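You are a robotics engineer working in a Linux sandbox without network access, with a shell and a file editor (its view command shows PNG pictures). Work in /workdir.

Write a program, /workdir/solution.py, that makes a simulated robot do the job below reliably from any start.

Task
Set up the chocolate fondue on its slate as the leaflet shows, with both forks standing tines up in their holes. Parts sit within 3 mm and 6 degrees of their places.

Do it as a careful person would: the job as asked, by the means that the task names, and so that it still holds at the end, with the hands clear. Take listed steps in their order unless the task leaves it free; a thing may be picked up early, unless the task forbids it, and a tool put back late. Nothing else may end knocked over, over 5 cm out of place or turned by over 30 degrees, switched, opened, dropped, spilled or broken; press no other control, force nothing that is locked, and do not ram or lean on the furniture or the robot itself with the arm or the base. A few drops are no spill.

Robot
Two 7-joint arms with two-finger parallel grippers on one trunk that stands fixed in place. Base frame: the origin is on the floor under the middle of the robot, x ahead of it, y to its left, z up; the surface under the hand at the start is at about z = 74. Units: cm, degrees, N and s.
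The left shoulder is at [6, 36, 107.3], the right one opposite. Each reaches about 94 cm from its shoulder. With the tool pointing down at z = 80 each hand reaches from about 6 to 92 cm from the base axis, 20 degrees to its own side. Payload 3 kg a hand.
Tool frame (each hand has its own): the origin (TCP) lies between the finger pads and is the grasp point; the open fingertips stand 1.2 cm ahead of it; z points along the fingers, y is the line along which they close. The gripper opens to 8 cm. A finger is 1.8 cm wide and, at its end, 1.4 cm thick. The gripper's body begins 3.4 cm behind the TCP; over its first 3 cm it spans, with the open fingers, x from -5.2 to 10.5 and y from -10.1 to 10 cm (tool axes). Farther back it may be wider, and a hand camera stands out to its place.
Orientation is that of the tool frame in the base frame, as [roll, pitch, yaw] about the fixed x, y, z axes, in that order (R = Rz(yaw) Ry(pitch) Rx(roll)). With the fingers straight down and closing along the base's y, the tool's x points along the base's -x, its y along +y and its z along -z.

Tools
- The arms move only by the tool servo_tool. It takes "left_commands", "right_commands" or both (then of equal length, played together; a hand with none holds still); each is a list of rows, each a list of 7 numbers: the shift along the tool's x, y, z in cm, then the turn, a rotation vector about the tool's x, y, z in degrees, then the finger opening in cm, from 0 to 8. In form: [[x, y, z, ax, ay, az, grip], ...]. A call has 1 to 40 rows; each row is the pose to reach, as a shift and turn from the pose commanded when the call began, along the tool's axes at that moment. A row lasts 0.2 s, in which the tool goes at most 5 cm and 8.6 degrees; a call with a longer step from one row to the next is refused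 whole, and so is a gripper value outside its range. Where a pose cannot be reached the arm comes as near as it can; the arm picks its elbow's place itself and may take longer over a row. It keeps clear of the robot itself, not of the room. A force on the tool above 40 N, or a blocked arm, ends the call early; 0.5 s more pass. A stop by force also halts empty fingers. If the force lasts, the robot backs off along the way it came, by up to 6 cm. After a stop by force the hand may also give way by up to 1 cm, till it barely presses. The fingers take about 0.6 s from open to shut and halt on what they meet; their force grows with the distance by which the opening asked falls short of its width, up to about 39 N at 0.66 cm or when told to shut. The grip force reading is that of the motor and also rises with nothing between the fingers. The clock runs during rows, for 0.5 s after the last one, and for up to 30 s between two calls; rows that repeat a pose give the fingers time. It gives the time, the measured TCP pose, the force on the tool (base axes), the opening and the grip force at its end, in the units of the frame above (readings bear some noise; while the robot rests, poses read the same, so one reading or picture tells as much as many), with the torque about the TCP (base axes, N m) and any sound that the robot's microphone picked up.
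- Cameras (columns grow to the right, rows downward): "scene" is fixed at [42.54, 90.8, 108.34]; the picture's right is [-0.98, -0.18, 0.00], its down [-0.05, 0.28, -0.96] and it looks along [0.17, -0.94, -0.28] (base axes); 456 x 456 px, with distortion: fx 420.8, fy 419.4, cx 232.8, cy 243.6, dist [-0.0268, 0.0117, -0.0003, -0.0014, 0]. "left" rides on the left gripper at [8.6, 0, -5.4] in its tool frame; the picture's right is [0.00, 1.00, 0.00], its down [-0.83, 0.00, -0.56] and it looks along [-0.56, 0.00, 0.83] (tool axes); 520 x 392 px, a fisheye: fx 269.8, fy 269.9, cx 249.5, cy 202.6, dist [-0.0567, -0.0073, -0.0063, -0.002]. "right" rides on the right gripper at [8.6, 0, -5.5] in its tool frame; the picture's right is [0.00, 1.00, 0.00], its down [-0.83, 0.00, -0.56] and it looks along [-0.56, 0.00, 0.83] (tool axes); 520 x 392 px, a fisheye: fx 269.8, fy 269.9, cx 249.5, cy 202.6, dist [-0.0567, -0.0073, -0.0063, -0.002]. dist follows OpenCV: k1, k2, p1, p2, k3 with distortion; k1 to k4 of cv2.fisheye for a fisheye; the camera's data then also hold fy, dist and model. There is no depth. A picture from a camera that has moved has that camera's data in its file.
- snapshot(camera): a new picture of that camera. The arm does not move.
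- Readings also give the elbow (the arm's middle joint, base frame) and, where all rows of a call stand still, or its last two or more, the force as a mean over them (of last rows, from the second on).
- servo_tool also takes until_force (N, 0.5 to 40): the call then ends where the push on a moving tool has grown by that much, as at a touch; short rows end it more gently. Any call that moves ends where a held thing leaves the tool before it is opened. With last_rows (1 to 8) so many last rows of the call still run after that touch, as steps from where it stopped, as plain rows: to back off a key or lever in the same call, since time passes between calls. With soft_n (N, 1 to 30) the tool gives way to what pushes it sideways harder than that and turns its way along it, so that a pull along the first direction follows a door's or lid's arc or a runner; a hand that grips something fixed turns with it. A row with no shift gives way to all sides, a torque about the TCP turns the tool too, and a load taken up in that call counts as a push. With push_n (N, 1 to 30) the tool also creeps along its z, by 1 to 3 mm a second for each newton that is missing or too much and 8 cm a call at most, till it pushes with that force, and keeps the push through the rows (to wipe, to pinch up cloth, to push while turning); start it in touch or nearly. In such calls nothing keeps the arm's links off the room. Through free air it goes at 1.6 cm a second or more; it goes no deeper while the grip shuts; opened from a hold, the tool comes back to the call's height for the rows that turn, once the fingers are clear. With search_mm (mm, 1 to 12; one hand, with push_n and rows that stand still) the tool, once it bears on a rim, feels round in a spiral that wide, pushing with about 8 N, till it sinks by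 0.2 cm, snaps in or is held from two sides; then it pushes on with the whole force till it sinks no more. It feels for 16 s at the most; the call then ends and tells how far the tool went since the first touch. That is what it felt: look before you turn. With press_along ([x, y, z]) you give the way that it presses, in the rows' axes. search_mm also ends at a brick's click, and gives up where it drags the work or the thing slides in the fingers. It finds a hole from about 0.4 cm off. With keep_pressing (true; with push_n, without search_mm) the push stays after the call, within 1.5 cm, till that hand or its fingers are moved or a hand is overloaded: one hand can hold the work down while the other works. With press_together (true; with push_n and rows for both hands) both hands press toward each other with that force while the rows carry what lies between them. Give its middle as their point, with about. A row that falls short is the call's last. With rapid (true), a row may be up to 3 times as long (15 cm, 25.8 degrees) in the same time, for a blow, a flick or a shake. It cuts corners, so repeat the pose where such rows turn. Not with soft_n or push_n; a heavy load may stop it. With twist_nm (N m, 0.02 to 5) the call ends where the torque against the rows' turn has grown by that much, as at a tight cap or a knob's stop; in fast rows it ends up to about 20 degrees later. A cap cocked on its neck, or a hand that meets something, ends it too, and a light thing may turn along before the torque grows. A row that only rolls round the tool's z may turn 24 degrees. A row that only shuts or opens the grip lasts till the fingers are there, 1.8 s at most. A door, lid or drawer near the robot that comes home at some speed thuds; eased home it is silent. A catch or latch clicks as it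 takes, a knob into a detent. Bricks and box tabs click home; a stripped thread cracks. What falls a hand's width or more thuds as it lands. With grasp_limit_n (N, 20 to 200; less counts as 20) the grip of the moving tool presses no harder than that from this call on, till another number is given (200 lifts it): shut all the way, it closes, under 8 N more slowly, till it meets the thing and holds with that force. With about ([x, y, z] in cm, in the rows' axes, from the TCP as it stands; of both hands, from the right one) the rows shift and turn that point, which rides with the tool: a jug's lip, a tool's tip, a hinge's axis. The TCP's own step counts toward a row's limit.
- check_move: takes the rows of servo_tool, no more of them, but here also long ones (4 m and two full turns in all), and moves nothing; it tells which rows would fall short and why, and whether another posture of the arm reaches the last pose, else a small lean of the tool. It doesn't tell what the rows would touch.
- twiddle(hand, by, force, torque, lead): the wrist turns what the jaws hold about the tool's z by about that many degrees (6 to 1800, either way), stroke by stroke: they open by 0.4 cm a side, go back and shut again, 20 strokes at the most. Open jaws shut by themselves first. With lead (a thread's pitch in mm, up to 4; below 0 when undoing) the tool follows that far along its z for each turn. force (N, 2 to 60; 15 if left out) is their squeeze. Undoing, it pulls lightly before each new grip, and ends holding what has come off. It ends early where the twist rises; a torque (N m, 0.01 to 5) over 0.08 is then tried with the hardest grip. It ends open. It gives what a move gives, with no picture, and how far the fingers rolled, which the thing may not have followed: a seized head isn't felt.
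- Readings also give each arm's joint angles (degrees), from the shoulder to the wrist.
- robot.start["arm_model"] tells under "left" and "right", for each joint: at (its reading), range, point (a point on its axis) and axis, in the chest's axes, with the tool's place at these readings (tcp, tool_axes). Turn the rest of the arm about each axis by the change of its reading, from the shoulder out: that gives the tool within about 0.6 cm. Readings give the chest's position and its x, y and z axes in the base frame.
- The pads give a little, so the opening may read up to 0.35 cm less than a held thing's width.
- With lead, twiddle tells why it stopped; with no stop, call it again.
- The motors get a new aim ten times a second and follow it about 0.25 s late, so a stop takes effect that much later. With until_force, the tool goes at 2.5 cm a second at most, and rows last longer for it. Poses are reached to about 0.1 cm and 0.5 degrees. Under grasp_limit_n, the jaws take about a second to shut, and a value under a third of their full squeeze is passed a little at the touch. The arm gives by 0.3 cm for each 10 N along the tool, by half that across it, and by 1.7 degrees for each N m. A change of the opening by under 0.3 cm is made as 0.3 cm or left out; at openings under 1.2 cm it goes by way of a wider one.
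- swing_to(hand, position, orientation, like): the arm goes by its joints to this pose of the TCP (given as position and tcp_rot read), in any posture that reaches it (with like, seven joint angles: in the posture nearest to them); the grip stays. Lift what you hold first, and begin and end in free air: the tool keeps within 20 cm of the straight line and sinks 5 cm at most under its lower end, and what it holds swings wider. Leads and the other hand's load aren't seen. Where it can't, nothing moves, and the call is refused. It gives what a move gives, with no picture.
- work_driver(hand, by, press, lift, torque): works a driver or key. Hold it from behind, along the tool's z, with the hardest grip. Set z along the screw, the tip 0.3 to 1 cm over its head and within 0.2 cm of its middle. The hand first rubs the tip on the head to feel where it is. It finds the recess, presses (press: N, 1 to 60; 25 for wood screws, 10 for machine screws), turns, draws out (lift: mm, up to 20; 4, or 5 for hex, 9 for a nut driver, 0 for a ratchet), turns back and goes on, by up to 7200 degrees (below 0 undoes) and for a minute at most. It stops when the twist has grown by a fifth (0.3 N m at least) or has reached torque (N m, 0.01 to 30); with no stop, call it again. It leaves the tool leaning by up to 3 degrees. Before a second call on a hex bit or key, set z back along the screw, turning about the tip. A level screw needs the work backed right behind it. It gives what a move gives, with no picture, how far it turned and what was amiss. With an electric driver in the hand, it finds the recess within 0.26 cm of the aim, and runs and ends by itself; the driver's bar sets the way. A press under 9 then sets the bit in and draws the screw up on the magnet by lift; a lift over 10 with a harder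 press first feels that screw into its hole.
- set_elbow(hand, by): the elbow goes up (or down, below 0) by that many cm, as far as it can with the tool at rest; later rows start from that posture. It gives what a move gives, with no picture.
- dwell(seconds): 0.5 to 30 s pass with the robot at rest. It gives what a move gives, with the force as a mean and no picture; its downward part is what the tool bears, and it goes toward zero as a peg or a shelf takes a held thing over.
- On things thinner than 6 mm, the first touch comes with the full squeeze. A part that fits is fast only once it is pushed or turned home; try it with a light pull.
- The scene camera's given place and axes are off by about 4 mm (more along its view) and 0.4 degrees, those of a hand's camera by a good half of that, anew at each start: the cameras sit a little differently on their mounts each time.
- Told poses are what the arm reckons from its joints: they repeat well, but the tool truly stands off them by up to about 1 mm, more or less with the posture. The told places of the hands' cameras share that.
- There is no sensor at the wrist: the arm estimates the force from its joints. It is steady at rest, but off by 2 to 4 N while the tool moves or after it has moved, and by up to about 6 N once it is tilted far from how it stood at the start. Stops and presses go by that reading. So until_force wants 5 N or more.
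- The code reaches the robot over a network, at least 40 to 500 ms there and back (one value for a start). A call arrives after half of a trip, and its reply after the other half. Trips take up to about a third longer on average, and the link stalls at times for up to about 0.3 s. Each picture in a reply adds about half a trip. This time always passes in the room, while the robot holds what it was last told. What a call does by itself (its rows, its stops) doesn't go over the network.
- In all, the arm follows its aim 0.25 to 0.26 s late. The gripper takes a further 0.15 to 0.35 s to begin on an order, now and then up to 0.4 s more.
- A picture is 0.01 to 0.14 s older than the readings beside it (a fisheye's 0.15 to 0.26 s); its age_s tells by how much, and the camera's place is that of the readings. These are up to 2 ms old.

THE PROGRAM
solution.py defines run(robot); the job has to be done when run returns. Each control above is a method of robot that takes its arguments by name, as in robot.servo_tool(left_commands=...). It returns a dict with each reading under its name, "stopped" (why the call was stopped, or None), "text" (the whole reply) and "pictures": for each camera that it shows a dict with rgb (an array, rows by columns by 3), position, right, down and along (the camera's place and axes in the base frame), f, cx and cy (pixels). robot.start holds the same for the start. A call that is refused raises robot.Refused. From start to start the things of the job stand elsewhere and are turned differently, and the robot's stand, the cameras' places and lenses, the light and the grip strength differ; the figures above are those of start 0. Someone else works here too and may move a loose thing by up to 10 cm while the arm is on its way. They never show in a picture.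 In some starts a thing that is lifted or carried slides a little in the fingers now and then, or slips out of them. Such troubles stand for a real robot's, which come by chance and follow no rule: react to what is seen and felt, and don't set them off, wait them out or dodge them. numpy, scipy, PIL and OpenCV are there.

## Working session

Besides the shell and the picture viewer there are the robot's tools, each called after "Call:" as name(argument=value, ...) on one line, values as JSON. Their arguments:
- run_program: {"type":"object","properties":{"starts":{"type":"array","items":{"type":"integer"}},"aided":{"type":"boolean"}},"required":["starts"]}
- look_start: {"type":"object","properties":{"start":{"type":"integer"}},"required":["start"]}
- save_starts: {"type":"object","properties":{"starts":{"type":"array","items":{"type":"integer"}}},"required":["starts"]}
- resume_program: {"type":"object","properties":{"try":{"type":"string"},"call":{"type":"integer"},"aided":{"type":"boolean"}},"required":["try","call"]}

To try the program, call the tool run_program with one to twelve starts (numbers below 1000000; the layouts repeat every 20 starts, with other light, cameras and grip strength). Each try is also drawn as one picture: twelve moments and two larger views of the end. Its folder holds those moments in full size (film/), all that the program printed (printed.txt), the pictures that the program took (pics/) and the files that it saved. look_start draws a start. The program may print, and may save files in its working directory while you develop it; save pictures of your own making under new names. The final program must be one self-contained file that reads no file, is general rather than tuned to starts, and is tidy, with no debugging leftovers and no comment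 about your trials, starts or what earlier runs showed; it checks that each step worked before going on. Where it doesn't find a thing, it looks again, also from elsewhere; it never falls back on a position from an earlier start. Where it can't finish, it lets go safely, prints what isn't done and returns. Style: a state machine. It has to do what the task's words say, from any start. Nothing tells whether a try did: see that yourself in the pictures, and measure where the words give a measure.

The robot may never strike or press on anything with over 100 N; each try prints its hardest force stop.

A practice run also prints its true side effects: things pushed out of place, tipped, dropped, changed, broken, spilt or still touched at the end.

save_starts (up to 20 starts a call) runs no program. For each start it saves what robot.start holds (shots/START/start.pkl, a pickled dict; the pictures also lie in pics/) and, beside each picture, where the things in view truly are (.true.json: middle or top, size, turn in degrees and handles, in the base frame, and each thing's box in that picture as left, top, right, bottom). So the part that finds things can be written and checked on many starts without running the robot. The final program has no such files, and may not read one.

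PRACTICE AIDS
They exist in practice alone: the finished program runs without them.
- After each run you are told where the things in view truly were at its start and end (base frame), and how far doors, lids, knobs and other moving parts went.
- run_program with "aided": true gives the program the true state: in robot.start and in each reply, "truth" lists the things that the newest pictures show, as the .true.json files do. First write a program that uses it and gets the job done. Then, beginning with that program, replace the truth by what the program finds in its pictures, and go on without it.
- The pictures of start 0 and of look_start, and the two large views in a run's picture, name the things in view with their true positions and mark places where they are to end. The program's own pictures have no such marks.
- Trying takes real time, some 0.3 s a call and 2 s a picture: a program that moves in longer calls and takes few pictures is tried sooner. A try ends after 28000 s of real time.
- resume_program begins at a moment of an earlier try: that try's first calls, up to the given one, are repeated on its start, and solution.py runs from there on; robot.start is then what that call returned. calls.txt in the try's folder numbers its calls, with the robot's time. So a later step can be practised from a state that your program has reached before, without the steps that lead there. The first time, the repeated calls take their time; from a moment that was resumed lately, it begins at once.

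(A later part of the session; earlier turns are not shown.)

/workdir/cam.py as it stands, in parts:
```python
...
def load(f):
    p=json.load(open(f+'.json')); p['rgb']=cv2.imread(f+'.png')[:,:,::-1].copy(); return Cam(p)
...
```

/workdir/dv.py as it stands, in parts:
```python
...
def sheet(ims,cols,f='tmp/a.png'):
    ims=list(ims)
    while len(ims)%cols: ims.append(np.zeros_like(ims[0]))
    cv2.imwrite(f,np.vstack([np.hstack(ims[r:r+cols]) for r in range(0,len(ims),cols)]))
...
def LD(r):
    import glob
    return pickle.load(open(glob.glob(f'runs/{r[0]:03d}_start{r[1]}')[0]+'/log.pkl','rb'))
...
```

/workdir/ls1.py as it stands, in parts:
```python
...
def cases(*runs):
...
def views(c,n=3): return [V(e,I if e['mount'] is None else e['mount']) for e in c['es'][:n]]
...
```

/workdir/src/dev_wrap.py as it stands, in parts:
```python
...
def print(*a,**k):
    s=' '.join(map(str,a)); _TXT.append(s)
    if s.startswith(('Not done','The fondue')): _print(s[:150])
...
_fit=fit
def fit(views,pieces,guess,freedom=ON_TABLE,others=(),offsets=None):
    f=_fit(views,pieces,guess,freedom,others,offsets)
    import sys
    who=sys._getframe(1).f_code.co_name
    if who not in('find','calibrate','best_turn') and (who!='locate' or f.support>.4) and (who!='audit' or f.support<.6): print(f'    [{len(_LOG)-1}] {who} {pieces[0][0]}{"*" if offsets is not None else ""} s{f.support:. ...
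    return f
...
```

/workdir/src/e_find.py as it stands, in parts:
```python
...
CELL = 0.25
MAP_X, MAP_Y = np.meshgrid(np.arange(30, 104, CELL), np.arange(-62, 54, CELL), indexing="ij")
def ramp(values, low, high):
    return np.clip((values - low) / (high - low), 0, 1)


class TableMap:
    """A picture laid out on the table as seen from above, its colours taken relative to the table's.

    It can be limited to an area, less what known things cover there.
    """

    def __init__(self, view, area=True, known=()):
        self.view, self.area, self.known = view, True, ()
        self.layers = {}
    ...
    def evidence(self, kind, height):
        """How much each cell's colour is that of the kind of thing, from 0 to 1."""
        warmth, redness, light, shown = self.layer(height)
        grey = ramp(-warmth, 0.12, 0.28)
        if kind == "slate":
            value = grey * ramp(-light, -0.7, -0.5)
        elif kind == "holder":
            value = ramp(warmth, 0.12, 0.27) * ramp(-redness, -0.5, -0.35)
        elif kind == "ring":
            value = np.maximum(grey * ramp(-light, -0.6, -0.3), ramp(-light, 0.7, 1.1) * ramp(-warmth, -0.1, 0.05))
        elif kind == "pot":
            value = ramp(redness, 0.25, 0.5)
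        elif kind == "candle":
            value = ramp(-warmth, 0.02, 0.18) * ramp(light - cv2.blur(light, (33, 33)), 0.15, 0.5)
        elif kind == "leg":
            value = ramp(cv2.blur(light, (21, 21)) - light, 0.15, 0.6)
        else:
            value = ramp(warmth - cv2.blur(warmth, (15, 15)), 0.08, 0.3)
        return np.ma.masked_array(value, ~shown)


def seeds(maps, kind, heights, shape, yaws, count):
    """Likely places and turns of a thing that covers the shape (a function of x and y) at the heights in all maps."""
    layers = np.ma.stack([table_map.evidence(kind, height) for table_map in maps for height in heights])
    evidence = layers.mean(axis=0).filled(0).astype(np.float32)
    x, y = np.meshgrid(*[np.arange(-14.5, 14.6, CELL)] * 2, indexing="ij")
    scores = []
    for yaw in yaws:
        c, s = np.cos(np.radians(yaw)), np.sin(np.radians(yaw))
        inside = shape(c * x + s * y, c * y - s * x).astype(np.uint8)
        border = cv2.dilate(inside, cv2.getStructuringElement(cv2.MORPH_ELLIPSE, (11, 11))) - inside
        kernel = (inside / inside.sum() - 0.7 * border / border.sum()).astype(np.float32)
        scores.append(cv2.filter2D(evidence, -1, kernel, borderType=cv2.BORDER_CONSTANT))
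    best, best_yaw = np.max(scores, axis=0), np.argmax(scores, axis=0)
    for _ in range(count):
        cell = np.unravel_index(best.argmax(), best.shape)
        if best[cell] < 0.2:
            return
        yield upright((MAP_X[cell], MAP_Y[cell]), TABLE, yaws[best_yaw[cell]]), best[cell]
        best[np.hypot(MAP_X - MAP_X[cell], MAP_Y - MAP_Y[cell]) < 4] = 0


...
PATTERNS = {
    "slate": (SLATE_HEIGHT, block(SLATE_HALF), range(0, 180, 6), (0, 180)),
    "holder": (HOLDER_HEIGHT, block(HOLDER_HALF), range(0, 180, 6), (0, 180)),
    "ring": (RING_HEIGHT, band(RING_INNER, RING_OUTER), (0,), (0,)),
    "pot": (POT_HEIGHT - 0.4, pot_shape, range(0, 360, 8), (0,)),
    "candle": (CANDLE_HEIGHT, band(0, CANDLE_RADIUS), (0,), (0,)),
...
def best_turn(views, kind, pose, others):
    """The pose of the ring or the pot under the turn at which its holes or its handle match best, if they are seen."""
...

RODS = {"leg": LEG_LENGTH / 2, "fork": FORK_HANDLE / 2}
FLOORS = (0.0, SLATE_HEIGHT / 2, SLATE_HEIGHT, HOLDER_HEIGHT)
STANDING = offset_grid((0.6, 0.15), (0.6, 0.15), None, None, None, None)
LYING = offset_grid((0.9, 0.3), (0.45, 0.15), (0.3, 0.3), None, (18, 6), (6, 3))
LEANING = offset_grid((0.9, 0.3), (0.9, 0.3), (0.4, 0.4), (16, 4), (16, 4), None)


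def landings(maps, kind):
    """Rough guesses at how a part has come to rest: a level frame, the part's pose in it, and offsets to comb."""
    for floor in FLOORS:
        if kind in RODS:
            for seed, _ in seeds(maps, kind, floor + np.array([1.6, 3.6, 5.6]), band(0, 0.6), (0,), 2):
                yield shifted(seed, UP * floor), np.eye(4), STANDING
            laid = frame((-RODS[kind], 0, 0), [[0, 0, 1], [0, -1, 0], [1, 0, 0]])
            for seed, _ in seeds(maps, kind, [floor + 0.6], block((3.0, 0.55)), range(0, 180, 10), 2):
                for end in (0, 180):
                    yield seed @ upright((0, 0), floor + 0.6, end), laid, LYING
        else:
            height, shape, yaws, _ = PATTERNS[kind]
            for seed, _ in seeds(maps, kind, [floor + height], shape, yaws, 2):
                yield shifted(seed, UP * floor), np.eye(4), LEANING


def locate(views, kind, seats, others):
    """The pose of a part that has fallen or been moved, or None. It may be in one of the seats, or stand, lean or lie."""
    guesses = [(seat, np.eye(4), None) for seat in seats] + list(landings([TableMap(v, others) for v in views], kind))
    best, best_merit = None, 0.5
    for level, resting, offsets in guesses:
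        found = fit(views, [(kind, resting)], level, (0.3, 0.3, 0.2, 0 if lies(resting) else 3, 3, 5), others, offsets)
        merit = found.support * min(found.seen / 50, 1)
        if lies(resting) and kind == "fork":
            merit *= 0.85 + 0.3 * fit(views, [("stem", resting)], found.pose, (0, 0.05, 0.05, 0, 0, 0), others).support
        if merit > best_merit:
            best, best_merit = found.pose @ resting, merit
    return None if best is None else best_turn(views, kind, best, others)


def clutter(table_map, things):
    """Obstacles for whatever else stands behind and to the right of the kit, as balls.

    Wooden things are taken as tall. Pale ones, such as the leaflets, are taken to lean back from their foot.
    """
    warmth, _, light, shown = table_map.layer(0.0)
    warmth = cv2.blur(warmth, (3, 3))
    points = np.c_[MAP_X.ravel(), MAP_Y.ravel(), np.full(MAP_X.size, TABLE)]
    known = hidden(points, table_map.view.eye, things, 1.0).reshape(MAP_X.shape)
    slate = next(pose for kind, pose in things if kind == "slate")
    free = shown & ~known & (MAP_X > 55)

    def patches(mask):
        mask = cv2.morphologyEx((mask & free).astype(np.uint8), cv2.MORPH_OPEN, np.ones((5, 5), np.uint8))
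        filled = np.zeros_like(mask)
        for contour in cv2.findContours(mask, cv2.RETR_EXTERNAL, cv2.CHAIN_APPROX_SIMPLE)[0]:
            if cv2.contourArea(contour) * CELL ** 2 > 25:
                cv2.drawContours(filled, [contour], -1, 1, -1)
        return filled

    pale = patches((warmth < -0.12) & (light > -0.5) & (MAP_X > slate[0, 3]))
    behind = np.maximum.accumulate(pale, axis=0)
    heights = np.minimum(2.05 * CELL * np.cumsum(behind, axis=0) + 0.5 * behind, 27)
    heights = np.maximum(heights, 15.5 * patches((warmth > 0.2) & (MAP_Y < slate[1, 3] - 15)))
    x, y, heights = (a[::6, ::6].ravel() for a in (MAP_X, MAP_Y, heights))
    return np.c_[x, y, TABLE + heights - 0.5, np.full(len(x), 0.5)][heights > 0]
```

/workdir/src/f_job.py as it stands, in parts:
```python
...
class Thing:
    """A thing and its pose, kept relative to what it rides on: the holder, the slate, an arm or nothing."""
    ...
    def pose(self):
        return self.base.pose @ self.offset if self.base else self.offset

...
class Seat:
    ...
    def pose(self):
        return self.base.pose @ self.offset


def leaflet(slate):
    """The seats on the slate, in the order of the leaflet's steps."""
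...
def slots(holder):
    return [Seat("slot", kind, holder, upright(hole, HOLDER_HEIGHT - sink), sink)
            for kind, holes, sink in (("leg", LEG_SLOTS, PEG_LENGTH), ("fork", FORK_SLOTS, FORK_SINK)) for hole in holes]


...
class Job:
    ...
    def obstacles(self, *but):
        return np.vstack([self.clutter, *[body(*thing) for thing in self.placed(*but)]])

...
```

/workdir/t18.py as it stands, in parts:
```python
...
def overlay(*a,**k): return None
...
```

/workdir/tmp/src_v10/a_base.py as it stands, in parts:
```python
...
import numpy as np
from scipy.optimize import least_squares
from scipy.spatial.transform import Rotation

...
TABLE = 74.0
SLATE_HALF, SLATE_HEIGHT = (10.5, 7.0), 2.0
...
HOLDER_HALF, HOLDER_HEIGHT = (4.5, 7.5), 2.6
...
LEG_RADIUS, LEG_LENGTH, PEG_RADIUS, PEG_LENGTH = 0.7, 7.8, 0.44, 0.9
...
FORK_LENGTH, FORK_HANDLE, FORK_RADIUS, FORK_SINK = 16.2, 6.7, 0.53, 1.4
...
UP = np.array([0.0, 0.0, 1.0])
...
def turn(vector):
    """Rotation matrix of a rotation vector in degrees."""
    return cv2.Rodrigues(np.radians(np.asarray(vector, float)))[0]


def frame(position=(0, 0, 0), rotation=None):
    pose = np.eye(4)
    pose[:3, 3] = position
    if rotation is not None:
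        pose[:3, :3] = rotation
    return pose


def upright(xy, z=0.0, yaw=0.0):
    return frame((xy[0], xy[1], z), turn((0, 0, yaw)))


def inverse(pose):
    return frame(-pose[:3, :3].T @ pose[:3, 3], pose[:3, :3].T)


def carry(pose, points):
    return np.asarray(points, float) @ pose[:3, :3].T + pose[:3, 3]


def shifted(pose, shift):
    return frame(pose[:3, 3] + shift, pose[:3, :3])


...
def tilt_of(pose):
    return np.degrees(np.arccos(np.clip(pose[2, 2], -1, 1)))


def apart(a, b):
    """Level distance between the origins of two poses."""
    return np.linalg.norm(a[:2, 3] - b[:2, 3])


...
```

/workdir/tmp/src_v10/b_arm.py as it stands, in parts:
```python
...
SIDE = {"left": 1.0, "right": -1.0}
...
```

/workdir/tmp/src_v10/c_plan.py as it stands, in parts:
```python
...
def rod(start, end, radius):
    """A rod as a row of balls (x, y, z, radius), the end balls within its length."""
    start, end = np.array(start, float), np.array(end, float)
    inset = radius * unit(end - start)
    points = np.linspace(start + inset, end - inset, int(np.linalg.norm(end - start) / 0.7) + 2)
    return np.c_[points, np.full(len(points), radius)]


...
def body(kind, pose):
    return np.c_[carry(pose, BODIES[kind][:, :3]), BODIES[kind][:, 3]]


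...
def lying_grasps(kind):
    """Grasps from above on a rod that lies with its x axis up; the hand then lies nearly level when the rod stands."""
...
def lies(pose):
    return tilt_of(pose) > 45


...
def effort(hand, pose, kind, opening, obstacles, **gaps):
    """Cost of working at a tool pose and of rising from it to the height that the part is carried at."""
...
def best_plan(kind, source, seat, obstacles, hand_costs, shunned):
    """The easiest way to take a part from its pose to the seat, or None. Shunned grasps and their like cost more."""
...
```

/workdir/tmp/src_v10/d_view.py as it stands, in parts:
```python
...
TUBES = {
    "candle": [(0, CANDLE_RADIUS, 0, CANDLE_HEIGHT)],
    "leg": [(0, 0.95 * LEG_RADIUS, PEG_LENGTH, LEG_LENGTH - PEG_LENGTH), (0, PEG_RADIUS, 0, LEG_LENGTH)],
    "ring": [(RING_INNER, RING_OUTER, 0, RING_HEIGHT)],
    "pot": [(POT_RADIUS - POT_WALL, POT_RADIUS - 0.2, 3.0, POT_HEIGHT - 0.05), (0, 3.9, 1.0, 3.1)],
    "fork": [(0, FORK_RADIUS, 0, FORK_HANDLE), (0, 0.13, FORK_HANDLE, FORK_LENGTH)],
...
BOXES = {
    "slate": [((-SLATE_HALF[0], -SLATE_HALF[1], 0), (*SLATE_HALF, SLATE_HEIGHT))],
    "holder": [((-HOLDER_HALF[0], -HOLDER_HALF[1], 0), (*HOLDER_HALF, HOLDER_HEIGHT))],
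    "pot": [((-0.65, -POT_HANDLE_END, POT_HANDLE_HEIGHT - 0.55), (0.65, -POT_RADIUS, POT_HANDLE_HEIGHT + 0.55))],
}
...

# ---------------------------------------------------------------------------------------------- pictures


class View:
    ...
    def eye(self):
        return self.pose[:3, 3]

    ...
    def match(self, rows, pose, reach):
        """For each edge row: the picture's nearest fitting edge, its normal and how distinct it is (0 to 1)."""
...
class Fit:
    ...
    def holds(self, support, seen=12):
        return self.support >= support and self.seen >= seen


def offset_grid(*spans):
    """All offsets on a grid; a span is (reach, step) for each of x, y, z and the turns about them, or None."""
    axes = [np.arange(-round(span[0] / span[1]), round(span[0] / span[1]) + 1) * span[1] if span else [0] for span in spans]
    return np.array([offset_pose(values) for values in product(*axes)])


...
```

View /workdir/tmp/a.png

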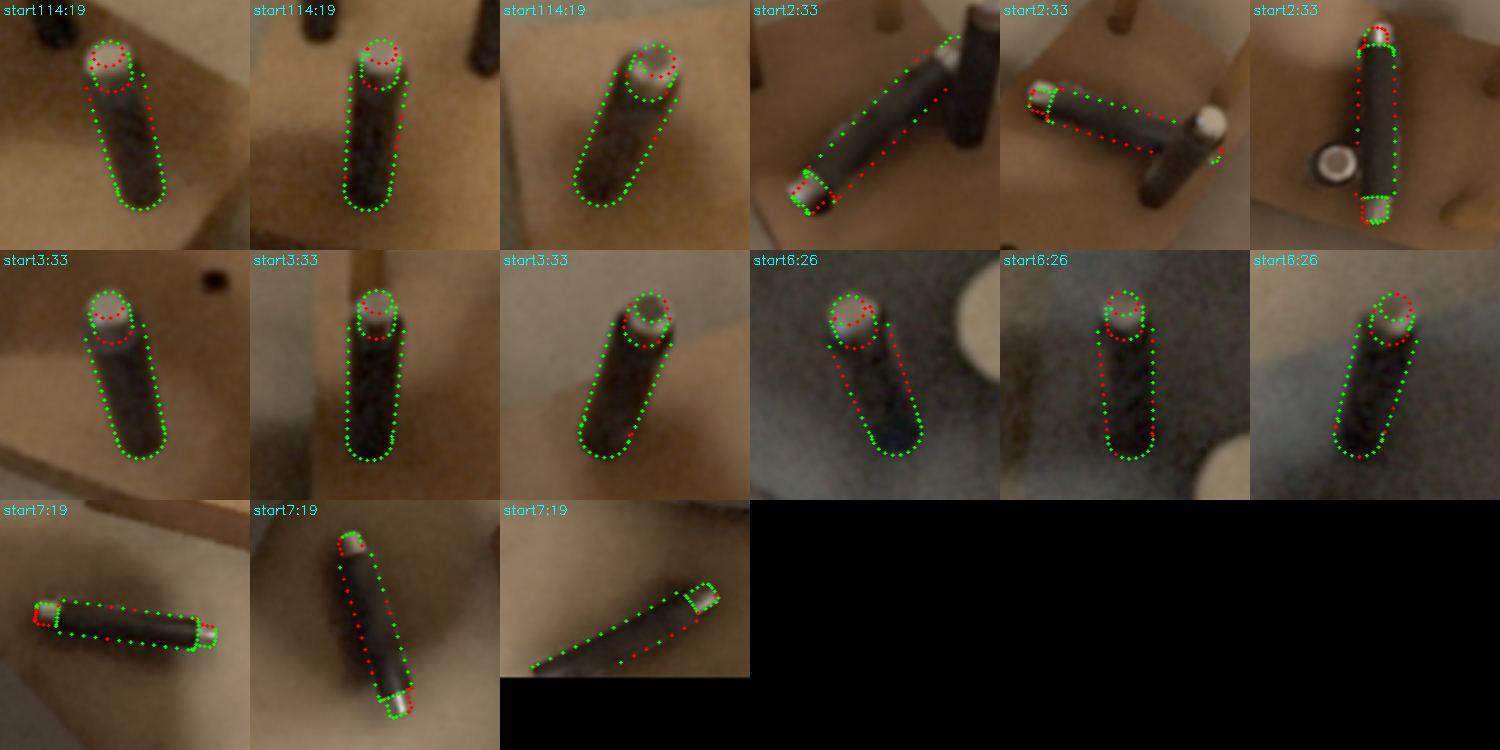

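```bash
cd /workdir && python - <<'P'
s=open('src/e_find.py').read()
def rep(a,b):
    global s
    assert s.count(a)==1,(s.count(a),a)
    s=s.replace(a,b)
rep('''            value = ramp(cv2.blur(light, (21, 21)) - light, 0.15, 0.6)
        else:
            value = ramp(warmth - cv2.blur(warmth, (15, 15)), 0.08, 0.3)
''','''            value = ramp(ridges(-light), 0.1, 0.6)
        else:
            value = ramp(ridges(warmth), 0.05, 0.3)
''')
rep('''class TableMap:''','''def disc(cells):
    return cv2.getStructuringElement(cv2.MORPH_ELLIPSE, (cells, cells))


def ridges(values):
    """How far values stand above their surroundings on both sides, in strips no wider than a rod."""
    return cv2.morphologyEx(cv2.blur(values, (2, 2)), cv2.MORPH_TOPHAT, disc(9))


class TableMap:''')
rep("cv2.dilate(inside, cv2.getStructuringElement(cv2.MORPH_ELLIPSE, (11, 11)))","cv2.dilate(inside, disc(11))")
i=s.index('RODS = {'); j=s.index('def clutter(')
s=s[:i]+'''RODS = {"leg": LEG_LENGTH / 2, "fork": FORK_HANDLE / 2}
ROD_TURNS = np.array([turn((0, 0, yaw)) @ turn((0, -tilt, 0)) for tilt in range(0, 91, 9)
                      for yaw in np.linspace(0, 360, 1 + int(40 * np.sin(np.radians(tilt))), endpoint=False)])
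ALONG_ROD = offset_grid((0.3, 0.15), (0.3, 0.15), (1.2, 0.2), (4, 4), (4, 4), None)
LEANING = offset_grid((0.9, 0.3), (0.9, 0.3), (0.4, 0.4), (16, 4), (16, 4), None)


def rod_seeds(maps, kind, count):
    """Poses of the middle of a rod, its x axis upward, along straight runs of its colour that the maps agree on."""
    size, corner = np.array([CELL, CELL, 0.4]), np.array([MAP_X[0, 0], MAP_Y[0, 0], TABLE])
    volume = []
    for height in size[2] * np.arange(26):
        layers = np.ma.stack([table_map.evidence(kind, height) for table_map in maps])
        volume.append(np.where(layers.count(axis=0) > 1, (layers.min(axis=0) + layers.mean(axis=0)).filled(0) / 2, 0))
    volume = np.dstack(volume)
    runs = np.linspace(-2.7, 2.7, 10)[:, None] * ROD_TURNS[:, None, :, 2] / size
    strongest = np.argsort(-volume[..., :18], axis=None)[:6000:2]
    cells = np.transpose(np.unravel_index(strongest, volume[..., :18].shape))
    scores = np.array([map_coordinates(volume, (cells[:, None] + run).T, order=0).mean(axis=0) for run in runs])
    best = scores.max(axis=0)
    for _ in range(count):
        n = best.argmax()
        yield frame(corner + cells[n] * size, ROD_TURNS[scores[:, n].argmax()]), best[n]
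        best[np.linalg.norm((cells - cells[n]) * size, axis=1) < 2] = 0


def landings(maps, kind):
    """Rough guesses at how a part has come to rest: a frame, the part's pose in it, offsets to comb, the colours' match."""
    if kind in RODS:
        for seed, colour in rod_seeds(maps, kind, 8):
            for end in (0, 180) if lies(seed) else (0,):
                yield seed @ frame(rotation=turn((end, 0, 0))), frame(-UP * RODS[kind]), ALONG_ROD, colour
    else:
        height, shape, yaws, _ = PATTERNS[kind]
        for floor in (0.0, SLATE_HEIGHT / 2, SLATE_HEIGHT, HOLDER_HEIGHT):
            for seed, colour in seeds(maps, kind, [floor + height], shape, yaws, 2):
                yield shifted(seed, UP * floor), np.eye(4), LEANING, colour


def locate(views, kind, seats, others):
    pass


'''+s[j:]
open('src/e_find.py','w').write(s)
s=open('src/a_base.py').read()
rep("from scipy.optimize","from scipy.ndimage import map_coordinates\nfrom scipy.optimize")
open('src/a_base.py','w').write(s)
P
cat > ls2.py <<'P'
exec(open('ls1.py').read().split("if __name__")[0])
C=cases(*sys.argv[1:])
H={'leg':3.9,'fork':8.1,'candle':.9,'ring':.5,'pot':2.85}
ims=[]
for c in C:
    if c['kind'] not in RODS: continue
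    kind=c['kind']; vs=views(c); t0=time.time()
    area=np.hypot(MAP_X-c['spot'][0,3],MAP_Y-c['spot'][1,3])<20
    maps=[TableMap(v,area,c['known']) for v in vs]
    res=[]
    for level,resting,offs,col in landings(maps,kind):
        f=fit(vs,[(kind,resting)],level,(0.3,0.3,0.3,4,4,0),c['known'],offs)
        P=f.pose@resting; d=min([np.linalg.norm(carry(P,(0,0,H[kind]))-t['centre']) for t in c['truth']]+[99]); res.append((col,f.support,f.seen,d,tilt_of(P),P))
    good=[r for r in res if r[3]<.45]; bad=[r for r in res if r[3]>=.45]
    g=max(good,key=lambda r:r[1]) if good else None; b=sorted(bad,key=lambda r:-r[0]-r[1])
    print(c['name'],kind,[t['tilt'] for t in c['truth']],'good',g and np.array(g[:5]),'bad',*[np.array(x[:5]) for x in b[:2]],round(time.time()-t0,1))
    ims+=[overlay(v,[(kind,I)],b[0][5],c['known'],170,c['name'][4:]) for v in vs]
sheet(ims,9)
P
python ls2.py 010 011
```

```text
010_start114:19 leg [0] good None bad [ 1.    0.7  60.    6.02  1.22] [  1.     0.65 192.     0.79   0.04] 10.6
011_start0:19 leg [] good None bad [  1.     0.47 109.    99.     1.98] [  1.     0.46 137.    99.    12.09] 9.4
011_start0:24 leg [] good None bad [ 1.    0.46 75.   99.   85.4 ] [  1.     0.41 177.    99.    93.78] 9.8
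011_start0:32 leg [15] good [  1.     0.55 192.     0.24   9.98] bad [  1.     0.47 105.     8.45  95.36] [  1.     0.36 104.     7.02  90.52] 9.4
011_start0:37 leg [15] good None bad [ 1.    0.41 72.   12.17 86.22] [ 1.    0.39 85.   12.19 86.02] 9.7
011_start0:45 leg [15, 90] good [  0.95   0.75 170.     0.3   14.82] bad [  1.     0.41 108.    14.23 101.79] [  1.     0.4  109.    14.35  74.17] 9.7
011_start1:91 fork [0] good [  1.     0.89 134.     0.2    0.29] bad [ 1.    0.37 93.   15.34 14.74] [ 0.86  0.45 88.   14.63 43.14] 8.9
011_start2:33 leg [90] good None bad [  1.     0.48 142.    22.2   30.84] [ 1.    0.41 98.   23.54 11.68] 8.8
011_start2:40 leg [90, 90] good [  0.76   0.76 189.     0.15  89.31] bad [  0.99   0.7  114.    13.19   2.26] [  0.76   0.58 148.     0.53  92.91] 9.2
011_start3:33 leg [0] good None bad [ 1.    0.53 67.   20.53  4.3 ] [  1.     0.47 134.    15.69  11.5 ] 10.1
011_start3:40 leg [90] good [  1.     0.76 213.     0.11  89.97] bad [  1.     0.47 144.     9.48   4.37] [  0.98   0.48 100.     9.88   2.85] 10.0
011_start4:19 leg [112] good None bad [ 0.99  0.84 97.    8.12  0.89] [  1.     0.64 107.    12.14   2.88] 10.4
011_start4:33 leg [0, 112] good [  0.93   0.75 196.     0.1    0.35] bad [ 1.    0.57 69.   21.06  1.52] [  0.96   0.36 222.    10.11  89.37] 10.3
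011_start6:26 leg [0] good [  0.91   0.64 192.     0.15   0.48] bad [  0.86   0.39 114.    19.45  57.47] [  0.72   0.49 114.    14.78  48.15] 10.1
011_start7:19 leg [90] good [  0.89   0.7  184.     0.11  88.65] bad [  0.71   0.38 111.     7.    76.59] [  0.71   0.35 203.     1.3   76.13] 10.4
011_start7:23 leg [90] good None bad [  0.96   0.32 128.    34.86  44.1 ] [  0.92   0.28 153.    34.56  22.25] 8.5
```

View /workdir/tmp/a.png

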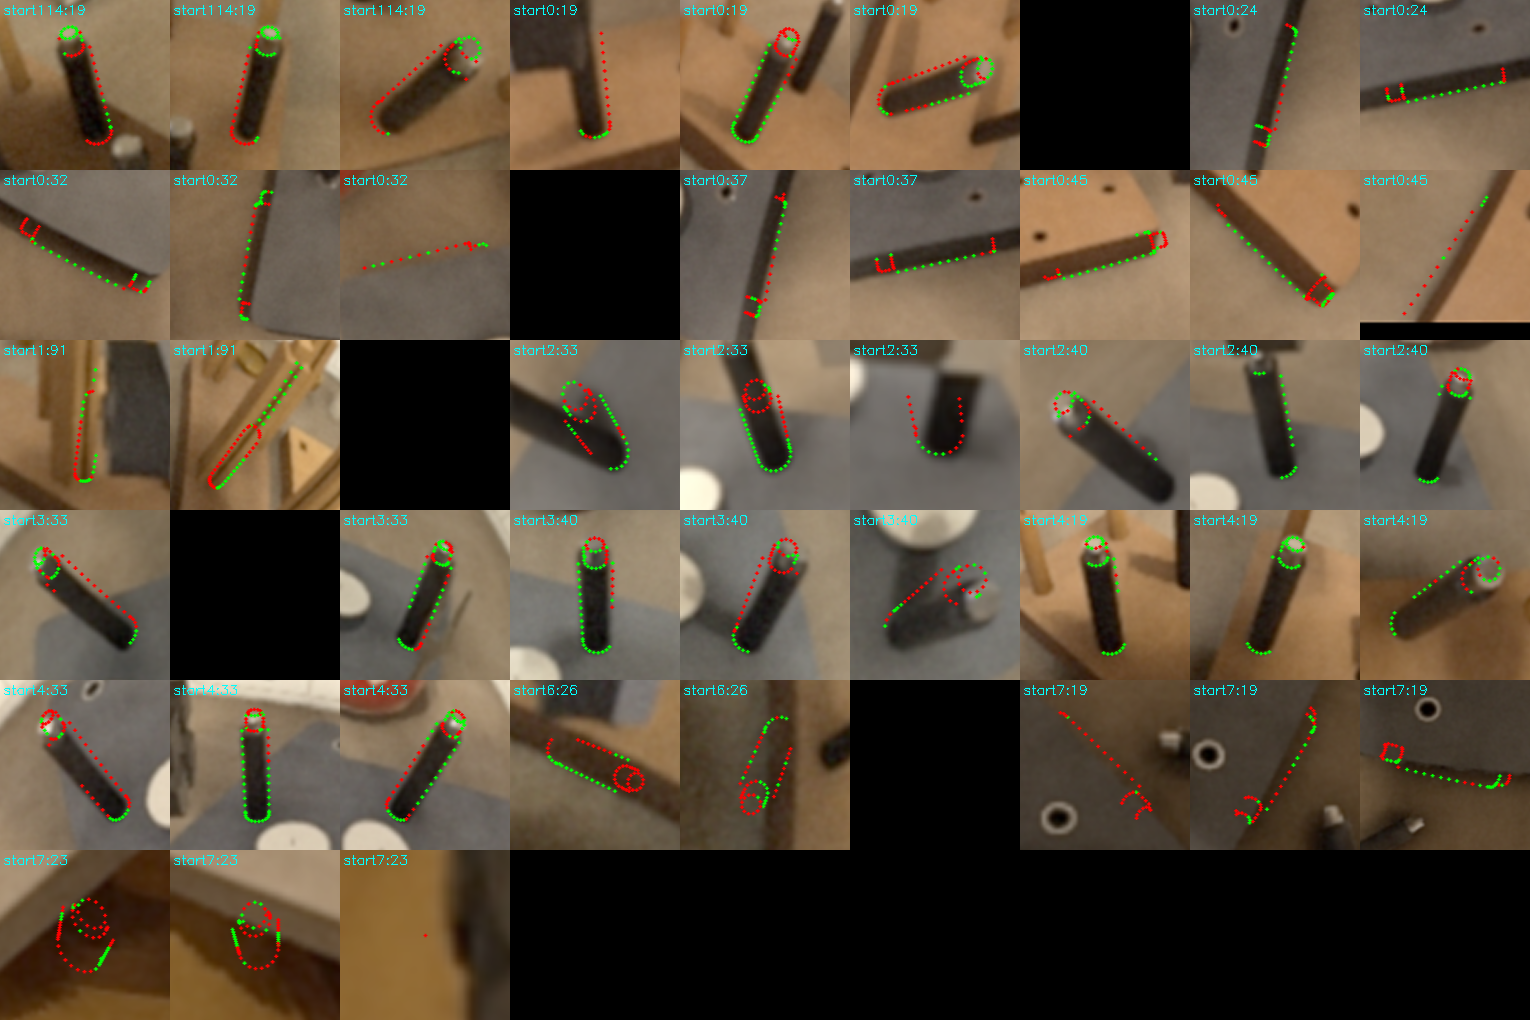

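```bash
cd /workdir && python - <<'P'
s=open('src/d_view.py').read()
def rep(a,b):
    global s
    assert s.count(a)==1,(s.count(a),a)
    s=s.replace(a,b)
rep('''# ---------------------------------------------------------------------------------------------- pictures
''','''def occupied(points, things, grow):
    """Which points lie within the things, grown by a margin."""
    hit = np.zeros(len(points), bool)
    for kind, pose in things:
        local = carry(inverse(pose), points)
        radius, z = np.hypot(local[:, 0], local[:, 1]), local[:, 2]
        for low, high in BOXES.get(kind, ()):
            hit |= np.all((local > np.subtract(low, grow)) & (local < np.add(high, grow)), axis=1)
        for inner, outer, low, high in TUBES.get(kind, ()):
            hit |= (radius > inner - grow) & (radius < outer + grow) & (z > low - grow) & (z < high + grow)
    return hit


# ---------------------------------------------------------------------------------------------- pictures
''')
open('src/d_view.py','w').write(s)
s=open('src/e_find.py').read()
rep("value = ramp(ridges(-light), 0.1, 0.6)","value = np.tanh(2 * ridges(-light))")
rep("value = ramp(ridges(warmth), 0.05, 0.3)","value = np.tanh(4 * ridges(warmth))")
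i=s.index('def rod_seeds'); j=s.index('def clutter(')
s=s[:i]+'''def rod_seeds(maps, kind, count):
    """Poses of the middle of a rod, its x axis upward, along straight runs of its colour that the maps agree on."""
    size, corner = np.array([CELL, CELL, 0.4]), np.array([MAP_X[0, 0], MAP_Y[0, 0], TABLE])
    volume = []
    for height in size[2] * np.arange(26):
        layers = np.ma.stack([table_map.evidence(kind, height) for table_map in maps])
        volume.append(np.where(layers.count(axis=0) > 1, (layers.min(axis=0) + layers.mean(axis=0)).filled(0) / 2, 0))
    volume = np.dstack(volume)
    volume[volume > 0] *= ~occupied(corner + np.argwhere(volume > 0) * size, maps[0].known, 0.5)
    low = volume[..., :18]
    cells = np.transpose(np.unravel_index(np.argsort(-low, axis=None)[:12000:3], low.shape))
    runs = np.linspace(-2.7, 2.7, 10)[:, None] * ROD_TURNS[:, None, :, 2] / size
    scores = np.array([map_coordinates(volume, (cells[:, None] + run).T, order=0).mean(axis=0) for run in runs])
    best = scores.max(axis=0)
    for _ in range(count):
        n = best.argmax()
        yield frame(corner + cells[n] * size, ROD_TURNS[scores[:, n].argmax()])
        best[np.linalg.norm((cells - cells[n]) * size, axis=1) < 2] = 0


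def landings(maps, kind):
    """Rough guesses at how a part has come to rest; those of a rod are of its middle."""
    if kind in RODS:
        for seed in rod_seeds(maps, kind, 8):
            yield seed
            if lies(seed):
                yield seed @ frame(rotation=turn((180, 0, 0)))
    else:
        height, shape, yaws, _ = PATTERNS[kind]
        for floor in (0.0, SLATE_HEIGHT / 2, SLATE_HEIGHT, HOLDER_HEIGHT):
            yield from (shifted(seed, UP * floor) for seed, _ in seeds(maps, kind, [floor + height], shape, yaws, 2))


def locate(views, kind, spot, radius, seats, others):
    """The pose of a part that has fallen or been moved from the spot, or None. It may sit in a seat, stand, lean or lie."""
    maps = [TableMap(view, np.hypot(MAP_X - spot[0, 3], MAP_Y - spot[1, 3]) < radius, others) for view in views]
    middle = frame(UP * RODS.get(kind, 0))
    pieces = [(kind, inverse(middle))]
    spread, offsets = ((0.3, 0.3, 0.3, 4, 4, 0), ALONG_ROD) if kind in RODS else ((0.3, 0.3, 0.2, 3, 3, 5), LEANING)

    def merit(found):
        if not found.holds(0.5, 60) or occupied(carry(found.pose, [UP * 0.5, UP * 1.5]), others, 0.3).any():
            return 0.0
        if kind == "fork":
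            return found.support + 0.3 * fit(views, [("stem", inverse(middle))], found.pose, (0.05, 0.05, 0, 0, 0, 0)).support
        return found.support

    fits = [fit(views, pieces, seat @ middle, spread, others) for seat in seats]
    fits += [fit(views, pieces, guess, spread, others, offsets) for guess in landings(maps, kind)]
    fits += [fit(views, pieces, found.pose, spread, others, offsets) for found in sorted(fits, key=lambda f: -f.support)[:3]]
    best = max(fits, key=merit)
    return best_turn(views, kind, best.pose @ inverse(middle), others) if merit(best) else None


'''+s[j:]
open('src/e_find.py','w').write(s)
P
cat > ls2.py <<'P'
exec(open('ls1.py').read().split("if __name__")[0]); exec(open('src/f_job.py').read())
C=cases(*sys.argv[1:])
H={'leg':3.9,'fork':8.1,'candle':.9,'ring':.5,'pot':2.85}
ims=[]; _fit=fit; F=[]
def fit(v,p,*a,**k):
    f=_fit(v,p,*a,**k)
    if p[0][0] in H: F.append((f,f.pose@p[0][1]))
    return f
for c in C:
    kind=c['kind']; vs=views(c); t0=time.time(); F.clear()
    P=locate(vs,kind,c['spot'],22,c['seats'],c['known'])
    D=lambda P:min([np.linalg.norm(carry(P,(0,-2.6*(kind=='pot'),H[kind]))-t['centre']) for t in c['truth']]+[99])
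    bad=sorted([(round(f.support,2),f.seen) for f,Q in F if D(Q)>1.5],reverse=True)[:3]; good=sorted([(round(f.support,2),f.seen) for f,Q in F if D(Q)<.5],reverse=True)[:1]
    out=''
    if P is not None and lies(P):
        obs=np.vstack([c['clutter']]+[body(*k) for k in c['known']]); sl=Thing('slate',None,c['known'][0][1]); ho=Thing('holder',None,c['known'][1][1])
        for Q in (P,P@frame((0,0,LEG_LENGTH),turn((180,0,0))))[:1+(kind=='leg')]:
            for seat in leaflet(sl)+slots(ho):
                if seat.kind==kind and any(np.allclose(seat.pose,s) for s in c['seats']):
                    pl=best_plan(kind,Q,seat,obs,{'left':0,'right':0},[]); out+=f" {seat.name}:{pl and round(pl.cost,1)}"
            out+=' |'
    print(c['name'],kind,[t['tilt'] for t in c['truth']],None if P is None else f'd{D(P):.2f} tilt{tilt_of(P):.0f}','good',*good,'bad',*bad,round(time.time()-t0,1),out)
P
python ls2.py 010 011 | sed 's/np.float64//g'
```

```text
010_start114:19 leg [0] d0.18 tilt0 good ((0.8), 192) bad ((0.39), 181) ((0.38), 204) ((0.38), 193) 11.6 
010_start114:46 ring [0] d0.08 tilt1 good ((0.92), 514) bad ((0.29), 104) ((0.21), 513) ((0.21), 438) 12.9 
011_start0:19 leg [] None good bad ((0.5), 136) ((0.42), 87) ((0.38), 204) 11.1 
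011_start0:24 leg [] None good bad ((0.37), 149) ((0.37), 141) ((0.37), 105) 10.7 
011_start0:32 leg [15] d0.14 tilt14 good ((0.83), 195) bad ((0.45), 106) ((0.43), 105) ((0.41), 108) 10.5 
011_start0:37 leg [15] None good bad ((0.41), 122) ((0.38), 150) ((0.36), 119) 10.4 
011_start0:45 leg [15, 90] d0.17 tilt14 good ((0.84), 170) bad ((0.58), 151) ((0.54), 151) ((0.48), 126) 10.4 
011_start1:12 candle [0] d0.19 tilt3 good ((0.95), 158) bad ((0.75), 102) ((0.58), 54) ((0.4), 132) 4.5 
011_start1:21 candle [0] d0.06 tilt0 good ((0.97), 158) bad ((0.41), 158) ((0.41), 157) ((0.4), 136) 4.9 
011_start1:34 candle [18] d0.21 tilt19 good ((0.99), 143) bad ((0.46), 129) 3.5 
011_start1:91 fork [0] d0.19 tilt1 good ((0.9), 135) bad ((0.47), 133) ((0.46), 134) ((0.45), 93) 9.8 
011_start2:12 candle [0] d0.13 tilt0 good ((0.99), 157) bad ((0.32), 142) ((0.32), 131) ((0.31), 137) 4.6 
011_start2:33 leg [90] None good bad ((0.48), 137) ((0.43), 134) ((0.43), 131) 10.2 
011_start2:40 leg [90, 90] d0.10 tilt88 good ((0.66), 217) bad ((0.7), 36) ((0.54), 131) ((0.42), 141) 11.0  leg 2:1.3 leg 3:0.9 slot:0.9 slot:0.9 slot:1.0 | leg 2:1.7 leg 3:0.6 slot:3.4 slot:0.7 slot:3.3 |
011_start3:33 leg [0] d0.10 tilt0 good ((0.82), 164) bad ((0.59), 93) ((0.47), 108) ((0.41), 216) 10.7 
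011_start3:40 leg [90] d0.11 tilt90 good ((0.76), 213) bad ((0.47), 130) ((0.41), 102) ((0.38), 145) 10.8  leg 3:None slot:None slot:None slot:None | leg 3:5.4 slot:6.5 slot:4.1 slot:7.8 |
011_start4:12 candle [0] None good ((1.0), 120) bad ((0.41), 114) ((0.38), 113) ((0.38), 89) 4.3 
011_start4:19 leg [112] d0.09 tilt67 good ((0.81), 220) bad ((0.67), 138) ((0.66), 162) ((0.57), 88) 11.9  leg 1:None leg 2:5.0 leg 3:None slot:5.0 | leg 1:None leg 2:7.7 leg 3:None slot:None |
011_start4:33 leg [0, 112] d0.13 tilt0 good ((0.76), 195) bad ((0.49), 174) ((0.47), 144) ((0.44), 33) 11.5 
011_start5:12 candle [0] d0.12 tilt2 good ((0.97), 156) bad ((0.31), 120) ((0.29), 120) ((0.28), 140) 4.6 
011_start6:12 candle [0] d0.08 tilt1 good ((0.97), 154) bad ((0.54), 62) ((0.41), 102) ((0.29), 154) 4.6 
011_start6:26 leg [0] d20.78 tilt32 good ((0.6), 163) bad ((0.61), 115) ((0.55), 118) ((0.41), 105) 10.6 
011_start7:19 leg [90] d0.11 tilt88 good ((0.7), 184) bad ((0.52), 138) ((0.49), 124) ((0.4), 105) 10.4  leg 1:None leg 2:None leg 3:None slot:None | leg 1:None leg 2:None leg 3:None slot:None |
011_start7:23 leg [90] None good bad ((0.42), 126) ((0.41), 130) ((0.38), 142) 9.8 
```

```bash
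cd /workdir && python - <<'P'
exec(open('dv.py').read())
for r in [(9,112),(9,113),(9,115),(10,114)]:
    L=LD(r)
    for k,e in enumerate(L):
        if e['tag'] in('recover','search') and L[k-1]['tag'] not in ('recover','search'):
            P=e['lost'][0][1] if 'lost' in e else e['pose']@e['hold']
            print(r,k,e['kind'],'lifted at',L[k-1]['tag'],(L[k-1]['pose']@L[k-1]['hold'])[:3,3],'t',L[k-1]['t'],'stop at',P[:3,3],e['t'],[(t['centre'],t['tilt']) for t in (e['truth']['things'] if isinstance(e['truth'],dict) else e['truth']) if t['name'].endswith(e['kind'])], 'slate',e['world'][0][1][:2,3],'holder',e['world'][1][1][:2,3])
P
grep -n -B2 -A3 'left the tool' runs/009_start112/calls.txt runs/010_start114/calls.txt | cut -c1-260 | head -30
```

```text
(9, 112) 19 leg lifted at lift [55.37 -9.73 78.26] t 101.6 stop at [61.45  5.57 79.98] 104.9 [([61.2, -8.1, 79.6], 0), ([60.1, -13.6, 79.6], 0), ([59.5, 4.6, 77.9], 0)] slate [73.35 14.2 ] holder [ 60.72 -10.72]
(9, 113) 41 ring lifted at lift [51.96 34.01 76.55] t 241.5 stop at [51.94 34.03 82.8 ] 243.2 [([52.4, 36.0, 74.5], 0)] slate [60.65 11.57] holder [65.03 -7.77]
(9, 115) 43 ring lifted at align [67.47  0.83 83.58] t 308.3 stop at [67.51  0.88 83.28] 311.8 [([67.5, 0.8, 82.5], 0)] slate [67.46 -2.76] holder [ 61.54 -22.25]
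(10, 114) 19 leg lifted at lift [ 61.51 -24.14  78.27] t 102.5 stop at [ 61.15 -23.67  79.15] 113.1 [([66.3, -20.3, 79.6], 0), ([67.4, -25.8, 79.6], 0), ([61.4, -24.1, 79.6], 0)] slate [63.26 -4.88] holder [ 66.9  -23.11]
(10, 114) 46 ring lifted at approach [48.57 14.7  72.16] t 267.4 stop at [49.56 19.24 74.  ] 275.5 [([51.2, 12.5, 74.5], 0)] slate [63.29 -4.84] holder [ 66.94 -23.13]
```

```bash
cd /workdir && python - <<'P'
s=open('src/e_find.py').read()
def rep(a,b):
    global s
    assert s.count(a)==1,(s.count(a),a)
    s=s.replace(a,b)
rep('''        if not found.holds(0.5, 60) or occupied(carry(found.pose, [UP * 0.5, UP * 1.5]), others, 0.3).any():
            return 0.0
        if kind == "fork":
            return found.support + 0.3 * fit(views, [("stem", inverse(middle))], found.pose, (0.05, 0.05, 0, 0, 0, 0)).support
        return found.support
''','''        if not found.holds(0.5, 60) or occupied(carry(found.pose, [UP * 1.2, UP * 2]), others, 0.3).any():
            return 0.0
        value = found.support - 0.006 * apart(found.pose @ inverse(middle), spot)
        if kind == "fork":
            value += 0.3 * fit(views, [("stem", inverse(middle))], found.pose, (0.05, 0.05, 0, 0, 0, 0)).support
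        return value
''')
open('src/e_find.py','w').write(s)
P
cat > ls3.py <<'P'
exec(open('ls1.py').read().split("if __name__")[0])
c=[c for c in cases('011') if c['name']==sys.argv[1]][0]; vs=views(c); kind=c['kind']; t=c['truth'][0]['centre']
maps=[TableMap(v,np.hypot(MAP_X-c['spot'][0,3],MAP_Y-c['spot'][1,3])<22,c['known']) for v in vs]
i,j=int((t[0]-30)/CELL),int((t[1]+62)/CELL)
ims=[cv2.resize((m.evidence(kind,t[2]-74).filled(0)[i-30:i+30,j-30:j+30]*255).astype(np.uint8),(300,300),interpolation=0) for m in maps]
cv2.imwrite('tmp/a.png',np.hstack(ims))
for s in rod_seeds(maps,kind,8): print(s[:3,3],s[:3,2])
print(t,[(k,p[:3,3]) for k,p in c['known']])
P
python ls3.py 011_start2:33
```

```text
[67.5  1.  80.4] [-0.27 -0.14  0.95]
[ 67.25 -35.75  75.6 ] [-1.  0.  0.]
[ 64.25 -35.25  76.4 ] [-0.29  0.51  0.81]
[ 62.5 -33.5  79.6] [-0.33  0.62  0.71]
[ 66.5  -34.75  77.2 ] [-0.84  0.3   0.45]
[ 63.5 -19.5  78. ] [-0.11 -0.94  0.31]
[ 69.25 -35.5   76.  ] [0.92 0.23 0.31]
[ 65.25 -33.75  78.4 ] [-0.94  0.15  0.31]
[64.2, -20.8, 77.3] [('slate', array([65.08,  0.76, 74.  ])), ('holder', array([ 63.07, -20.38,  74.  ])), ('pot', array([70.89, 19.26, 74.  ])), ('ring', array([50.57, 25.19, 74.  ])), ('candle', array([64.42,  4.2 , 75.4 ])), ('leg', array([68.77,  2.69, 75.1 ])), ('leg', array([ 62.27, -23.06,  75.7 ])), ('fork', array([ 69.13, -19.25,  75.2 ])), ('fork', array([ 67.55, -24.62,  75.2 ]))]
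```

View /workdir/tmp/a.png

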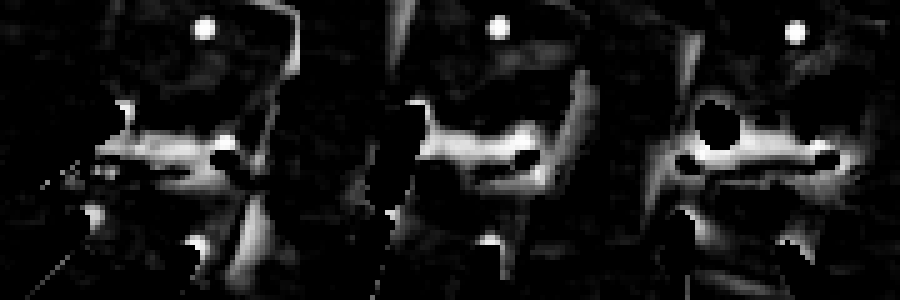

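```bash
cd /workdir && python - <<'P'
s=open('src/e_find.py').read()
def rep(a,b):
    global s
    assert s.count(a)==1,(s.count(a),a)
    s=s.replace(a,b)
rep('''def locate(views, kind, spot, radius, seats, others):''','''def surroundings(spot, radius, obstacles):
    """The cells of the map that lie near the spot and clear of the obstacles."""
    gaps = KDTree(obstacles[:, :2]).query(np.dstack([MAP_X, MAP_Y]))[0]
    return (np.hypot(MAP_X - spot[0, 3], MAP_Y - spot[1, 3]) < radius) & (gaps > 1.5)


def locate(views, kind, spot, area, seats, others):''')
rep("TableMap(view, np.hypot(MAP_X - spot[0, 3], MAP_Y - spot[1, 3]) < radius, others)","TableMap(view, area, others)")
rep("rod_seeds(maps, kind, 8)","rod_seeds(maps, kind, 14)")
rep("axis=1) < 2] = 0","axis=1) < 1.3] = 0")
open('src/e_find.py','w').write(s)
s=open('src/a_base.py').read()
rep("from scipy.spatial.transform","from scipy.spatial import KDTree\nfrom scipy.spatial.transform")
open('src/a_base.py','w').write(s)
P
sed -i "s/c\['spot'\],22,/c['spot'],surroundings(c['spot'],22,c['clutter']),/" ls2.py; python ls2.py 010 011 | sed 's/np.float64//g' | cut -c1-130 &
cat > mc1.py <<'P'
exec(open('dv.py').read()); exec(open('src/f_job.py').read())
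import sys,glob
rng=np.random.default_rng(0); W={}
for d in sorted(glob.glob('runs/011*')+glob.glob('runs/010*')):
    L=pickle.load(open(d+'/log.pkl','rb')); e=L[9]; W[d]=([(a,p) for a,p,_ in e['world']],e['clutter'])
def sample(kind):
    while True:
        w,cl=W[rng.choice(list(W))]; sl=Thing('slate',None,w[0][1]); ho=Thing('holder',None,w[1][1]); st=leaflet(sl); so=slots(ho)
        n=rng.integers(1,4) if kind=='leg' else rng.integers(6,8)
        things=w[:2]+[(s.kind,s.pose) for s in st[:n]]+([w[2],w[3]] if kind=='leg' else [])
        mine=[s for s in so if s.kind==kind]; rng.shuffle(mine); left=(3-n) if kind=='leg' else 7-n
        things+=[(s.kind,s.pose) for s in mine[1:1+left]]+([(s.kind,s.pose) for s in so[3:]] if kind=='leg' else [])
        free=[s for s in st[n:] if s.kind==kind]+mine[:1]+mine[1+left:]
        u=np.clip(rng.uniform(-.3,1.4),0,1); p=(1-u)*mine[0].pose[:3,3]+u*st[n].pose[:3,3]+np.r_[rng.normal(0,4,2),0]
        z=next(h for h in (2.6,2.0,0) if h==0 or occupied(np.array([[*p[:2],74+h-.1]]),w[1:2] if h>2 else w[:1],0)[0])
        P=upright(p,74+z+.62,rng.uniform(0,360))@frame(rotation=turn((0,-90,0)))@frame(-UP*RODS[kind])
        if not occupied(body(kind,P)[:,:3],things,.5).any(): return P,things,cl,free,z
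if __name__=='__main__':
  for kind in('leg','fork'):
    R=[]
    for i in range(60):
        P,things,cl,free,z=sample(kind); obs=np.vstack([cl]+[body(*t) for t in things])
        Qs=(P,P@frame((0,0,LEG_LENGTH),turn((180,0,0))))[:1+(kind=='leg')]
        pick=any(effort(h,Q@g.pose,kind,g.jaws,obs)<99 for Q in Qs for h in SIDE for g in lying_grasps(kind))
        full=pick and any(best_plan(kind,Q,s,obs,{'left':0,'right':0},[]) for Q in Qs for s in free)
        R.append((z,pick,full))
    R=np.array(R,float); print(kind,R[:,1:].mean(0),{z:(int((R[:,0]==z).sum()),R[R[:,0]==z,1:].mean(0)) for z in(0,2,2.6)})
P
python mc1.py; wait
```

```text
leg [0.63 0.6 ] {0: (18, array([0.56, 0.5 ])), 2: (28, array([0.86, 0.86])), 2.6: (14, array([0.29, 0.21]))}
fork [0.38 0.33] {0: (22, array([0.23, 0.18])), 2: (21, array([0.19, 0.19])), 2.6: (17, array([0.82, 0.71]))}
010_start114:19 leg [0] d0.18 tilt0 good ((0.8), 192) bad ((0.41), 191) ((0.39), 181) ((0.38), 220) 17.7 
010_start114:46 ring [0] d0.08 tilt1 good ((0.92), 514) bad ((0.29), 104) ((0.21), 513) ((0.21), 438) 13.3 
011_start0:19 leg [] d99.00 tilt38 good bad ((0.5), 136) ((0.5), 117) ((0.48), 110) 12.9 
011_start0:24 leg [] None good bad ((0.39), 181) ((0.37), 141) ((0.35), 173) 13.1 
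011_start0:32 leg [15] d0.14 tilt14 good ((0.83), 195) bad ((0.45), 106) ((0.43), 105) ((0.43), 105) 12.0 
011_start0:37 leg [15] None good bad ((0.38), 193) ((0.36), 173) ((0.36), 133) 11.9 
011_start0:45 leg [15, 90] d0.17 tilt14 good ((0.84), 170) bad ((0.61), 148) ((0.58), 151) ((0.56), 151) 11.8 
011_start1:12 candle [0] d0.19 tilt3 good ((0.95), 158) bad ((0.58), 54) ((0.54), 95) ((0.34), 99) 4.2 
011_start1:21 candle [0] d0.06 tilt0 good ((0.97), 158) bad ((0.32), 158) ((0.31), 158) ((0.3), 158) 4.6 
011_start1:34 candle [18] d0.23 tilt19 good ((0.99), 143) bad ((0.46), 129) 3.5 
011_start1:91 fork [0] d0.19 tilt1 good ((0.9), 135) bad ((0.36), 110) ((0.36), 97) ((0.32), 138) 10.5 
011_start2:12 candle [0] d0.13 tilt0 good ((0.99), 157) bad ((0.32), 131) ((0.29), 144) ((0.19), 134) 4.1 
011_start2:33 leg [90] d23.34 tilt11 good ((0.44), 158) bad ((0.55), 131) ((0.48), 137) ((0.41), 137) 10.4 
011_start2:40 leg [90, 90] d0.16 tilt90 good ((0.78), 189) bad ((0.52), 140) ((0.45), 142) ((0.45), 122) 11.1  leg 2:None leg 3:No
011_start3:33 leg [0] d0.10 tilt0 good ((0.82), 164) bad ((0.59), 93) ((0.49), 197) ((0.47), 144) 11.1 
011_start3:40 leg [90] d0.11 tilt90 good ((0.76), 213) bad ((0.47), 130) ((0.42), 131) ((0.41), 159) 11.2  leg 3:None slot:None sl
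011_start4:12 candle [0] d0.15 tilt1 good ((1.0), 120) bad ((0.34), 116) ((0.32), 118) ((0.31), 124) 3.7 
011_start4:19 leg [112] d0.09 tilt67 good ((0.81), 220) bad ((0.87), 32) ((0.7), 124) ((0.67), 138) 12.1  leg 1:None leg 2:5.0 leg
011_start4:33 leg [0, 112] d0.13 tilt0 good ((0.76), 195) bad ((0.49), 174) ((0.47), 144) ((0.44), 33) 11.5 
011_start5:12 candle [0] d0.12 tilt2 good ((0.97), 156) bad ((0.31), 120) ((0.29), 120) ((0.28), 140) 4.1 
011_start6:12 candle [0] d0.08 tilt1 good ((0.97), 154) bad ((0.54), 62) ((0.41), 102) ((0.29), 154) 4.3 
011_start6:26 leg [0] d0.09 tilt0 good ((0.6), 163) bad ((0.61), 115) ((0.55), 118) ((0.42), 129) 10.7 
011_start7:19 leg [90] d0.09 tilt90 good ((0.71), 182) bad ((0.49), 124) ((0.49), 115) ((0.46), 131) 11.1  leg 1:None leg 2:None l
011_start7:23 leg [90] None good bad ((0.38), 142) ((0.35), 142) ((0.33), 136) 10.3 
```

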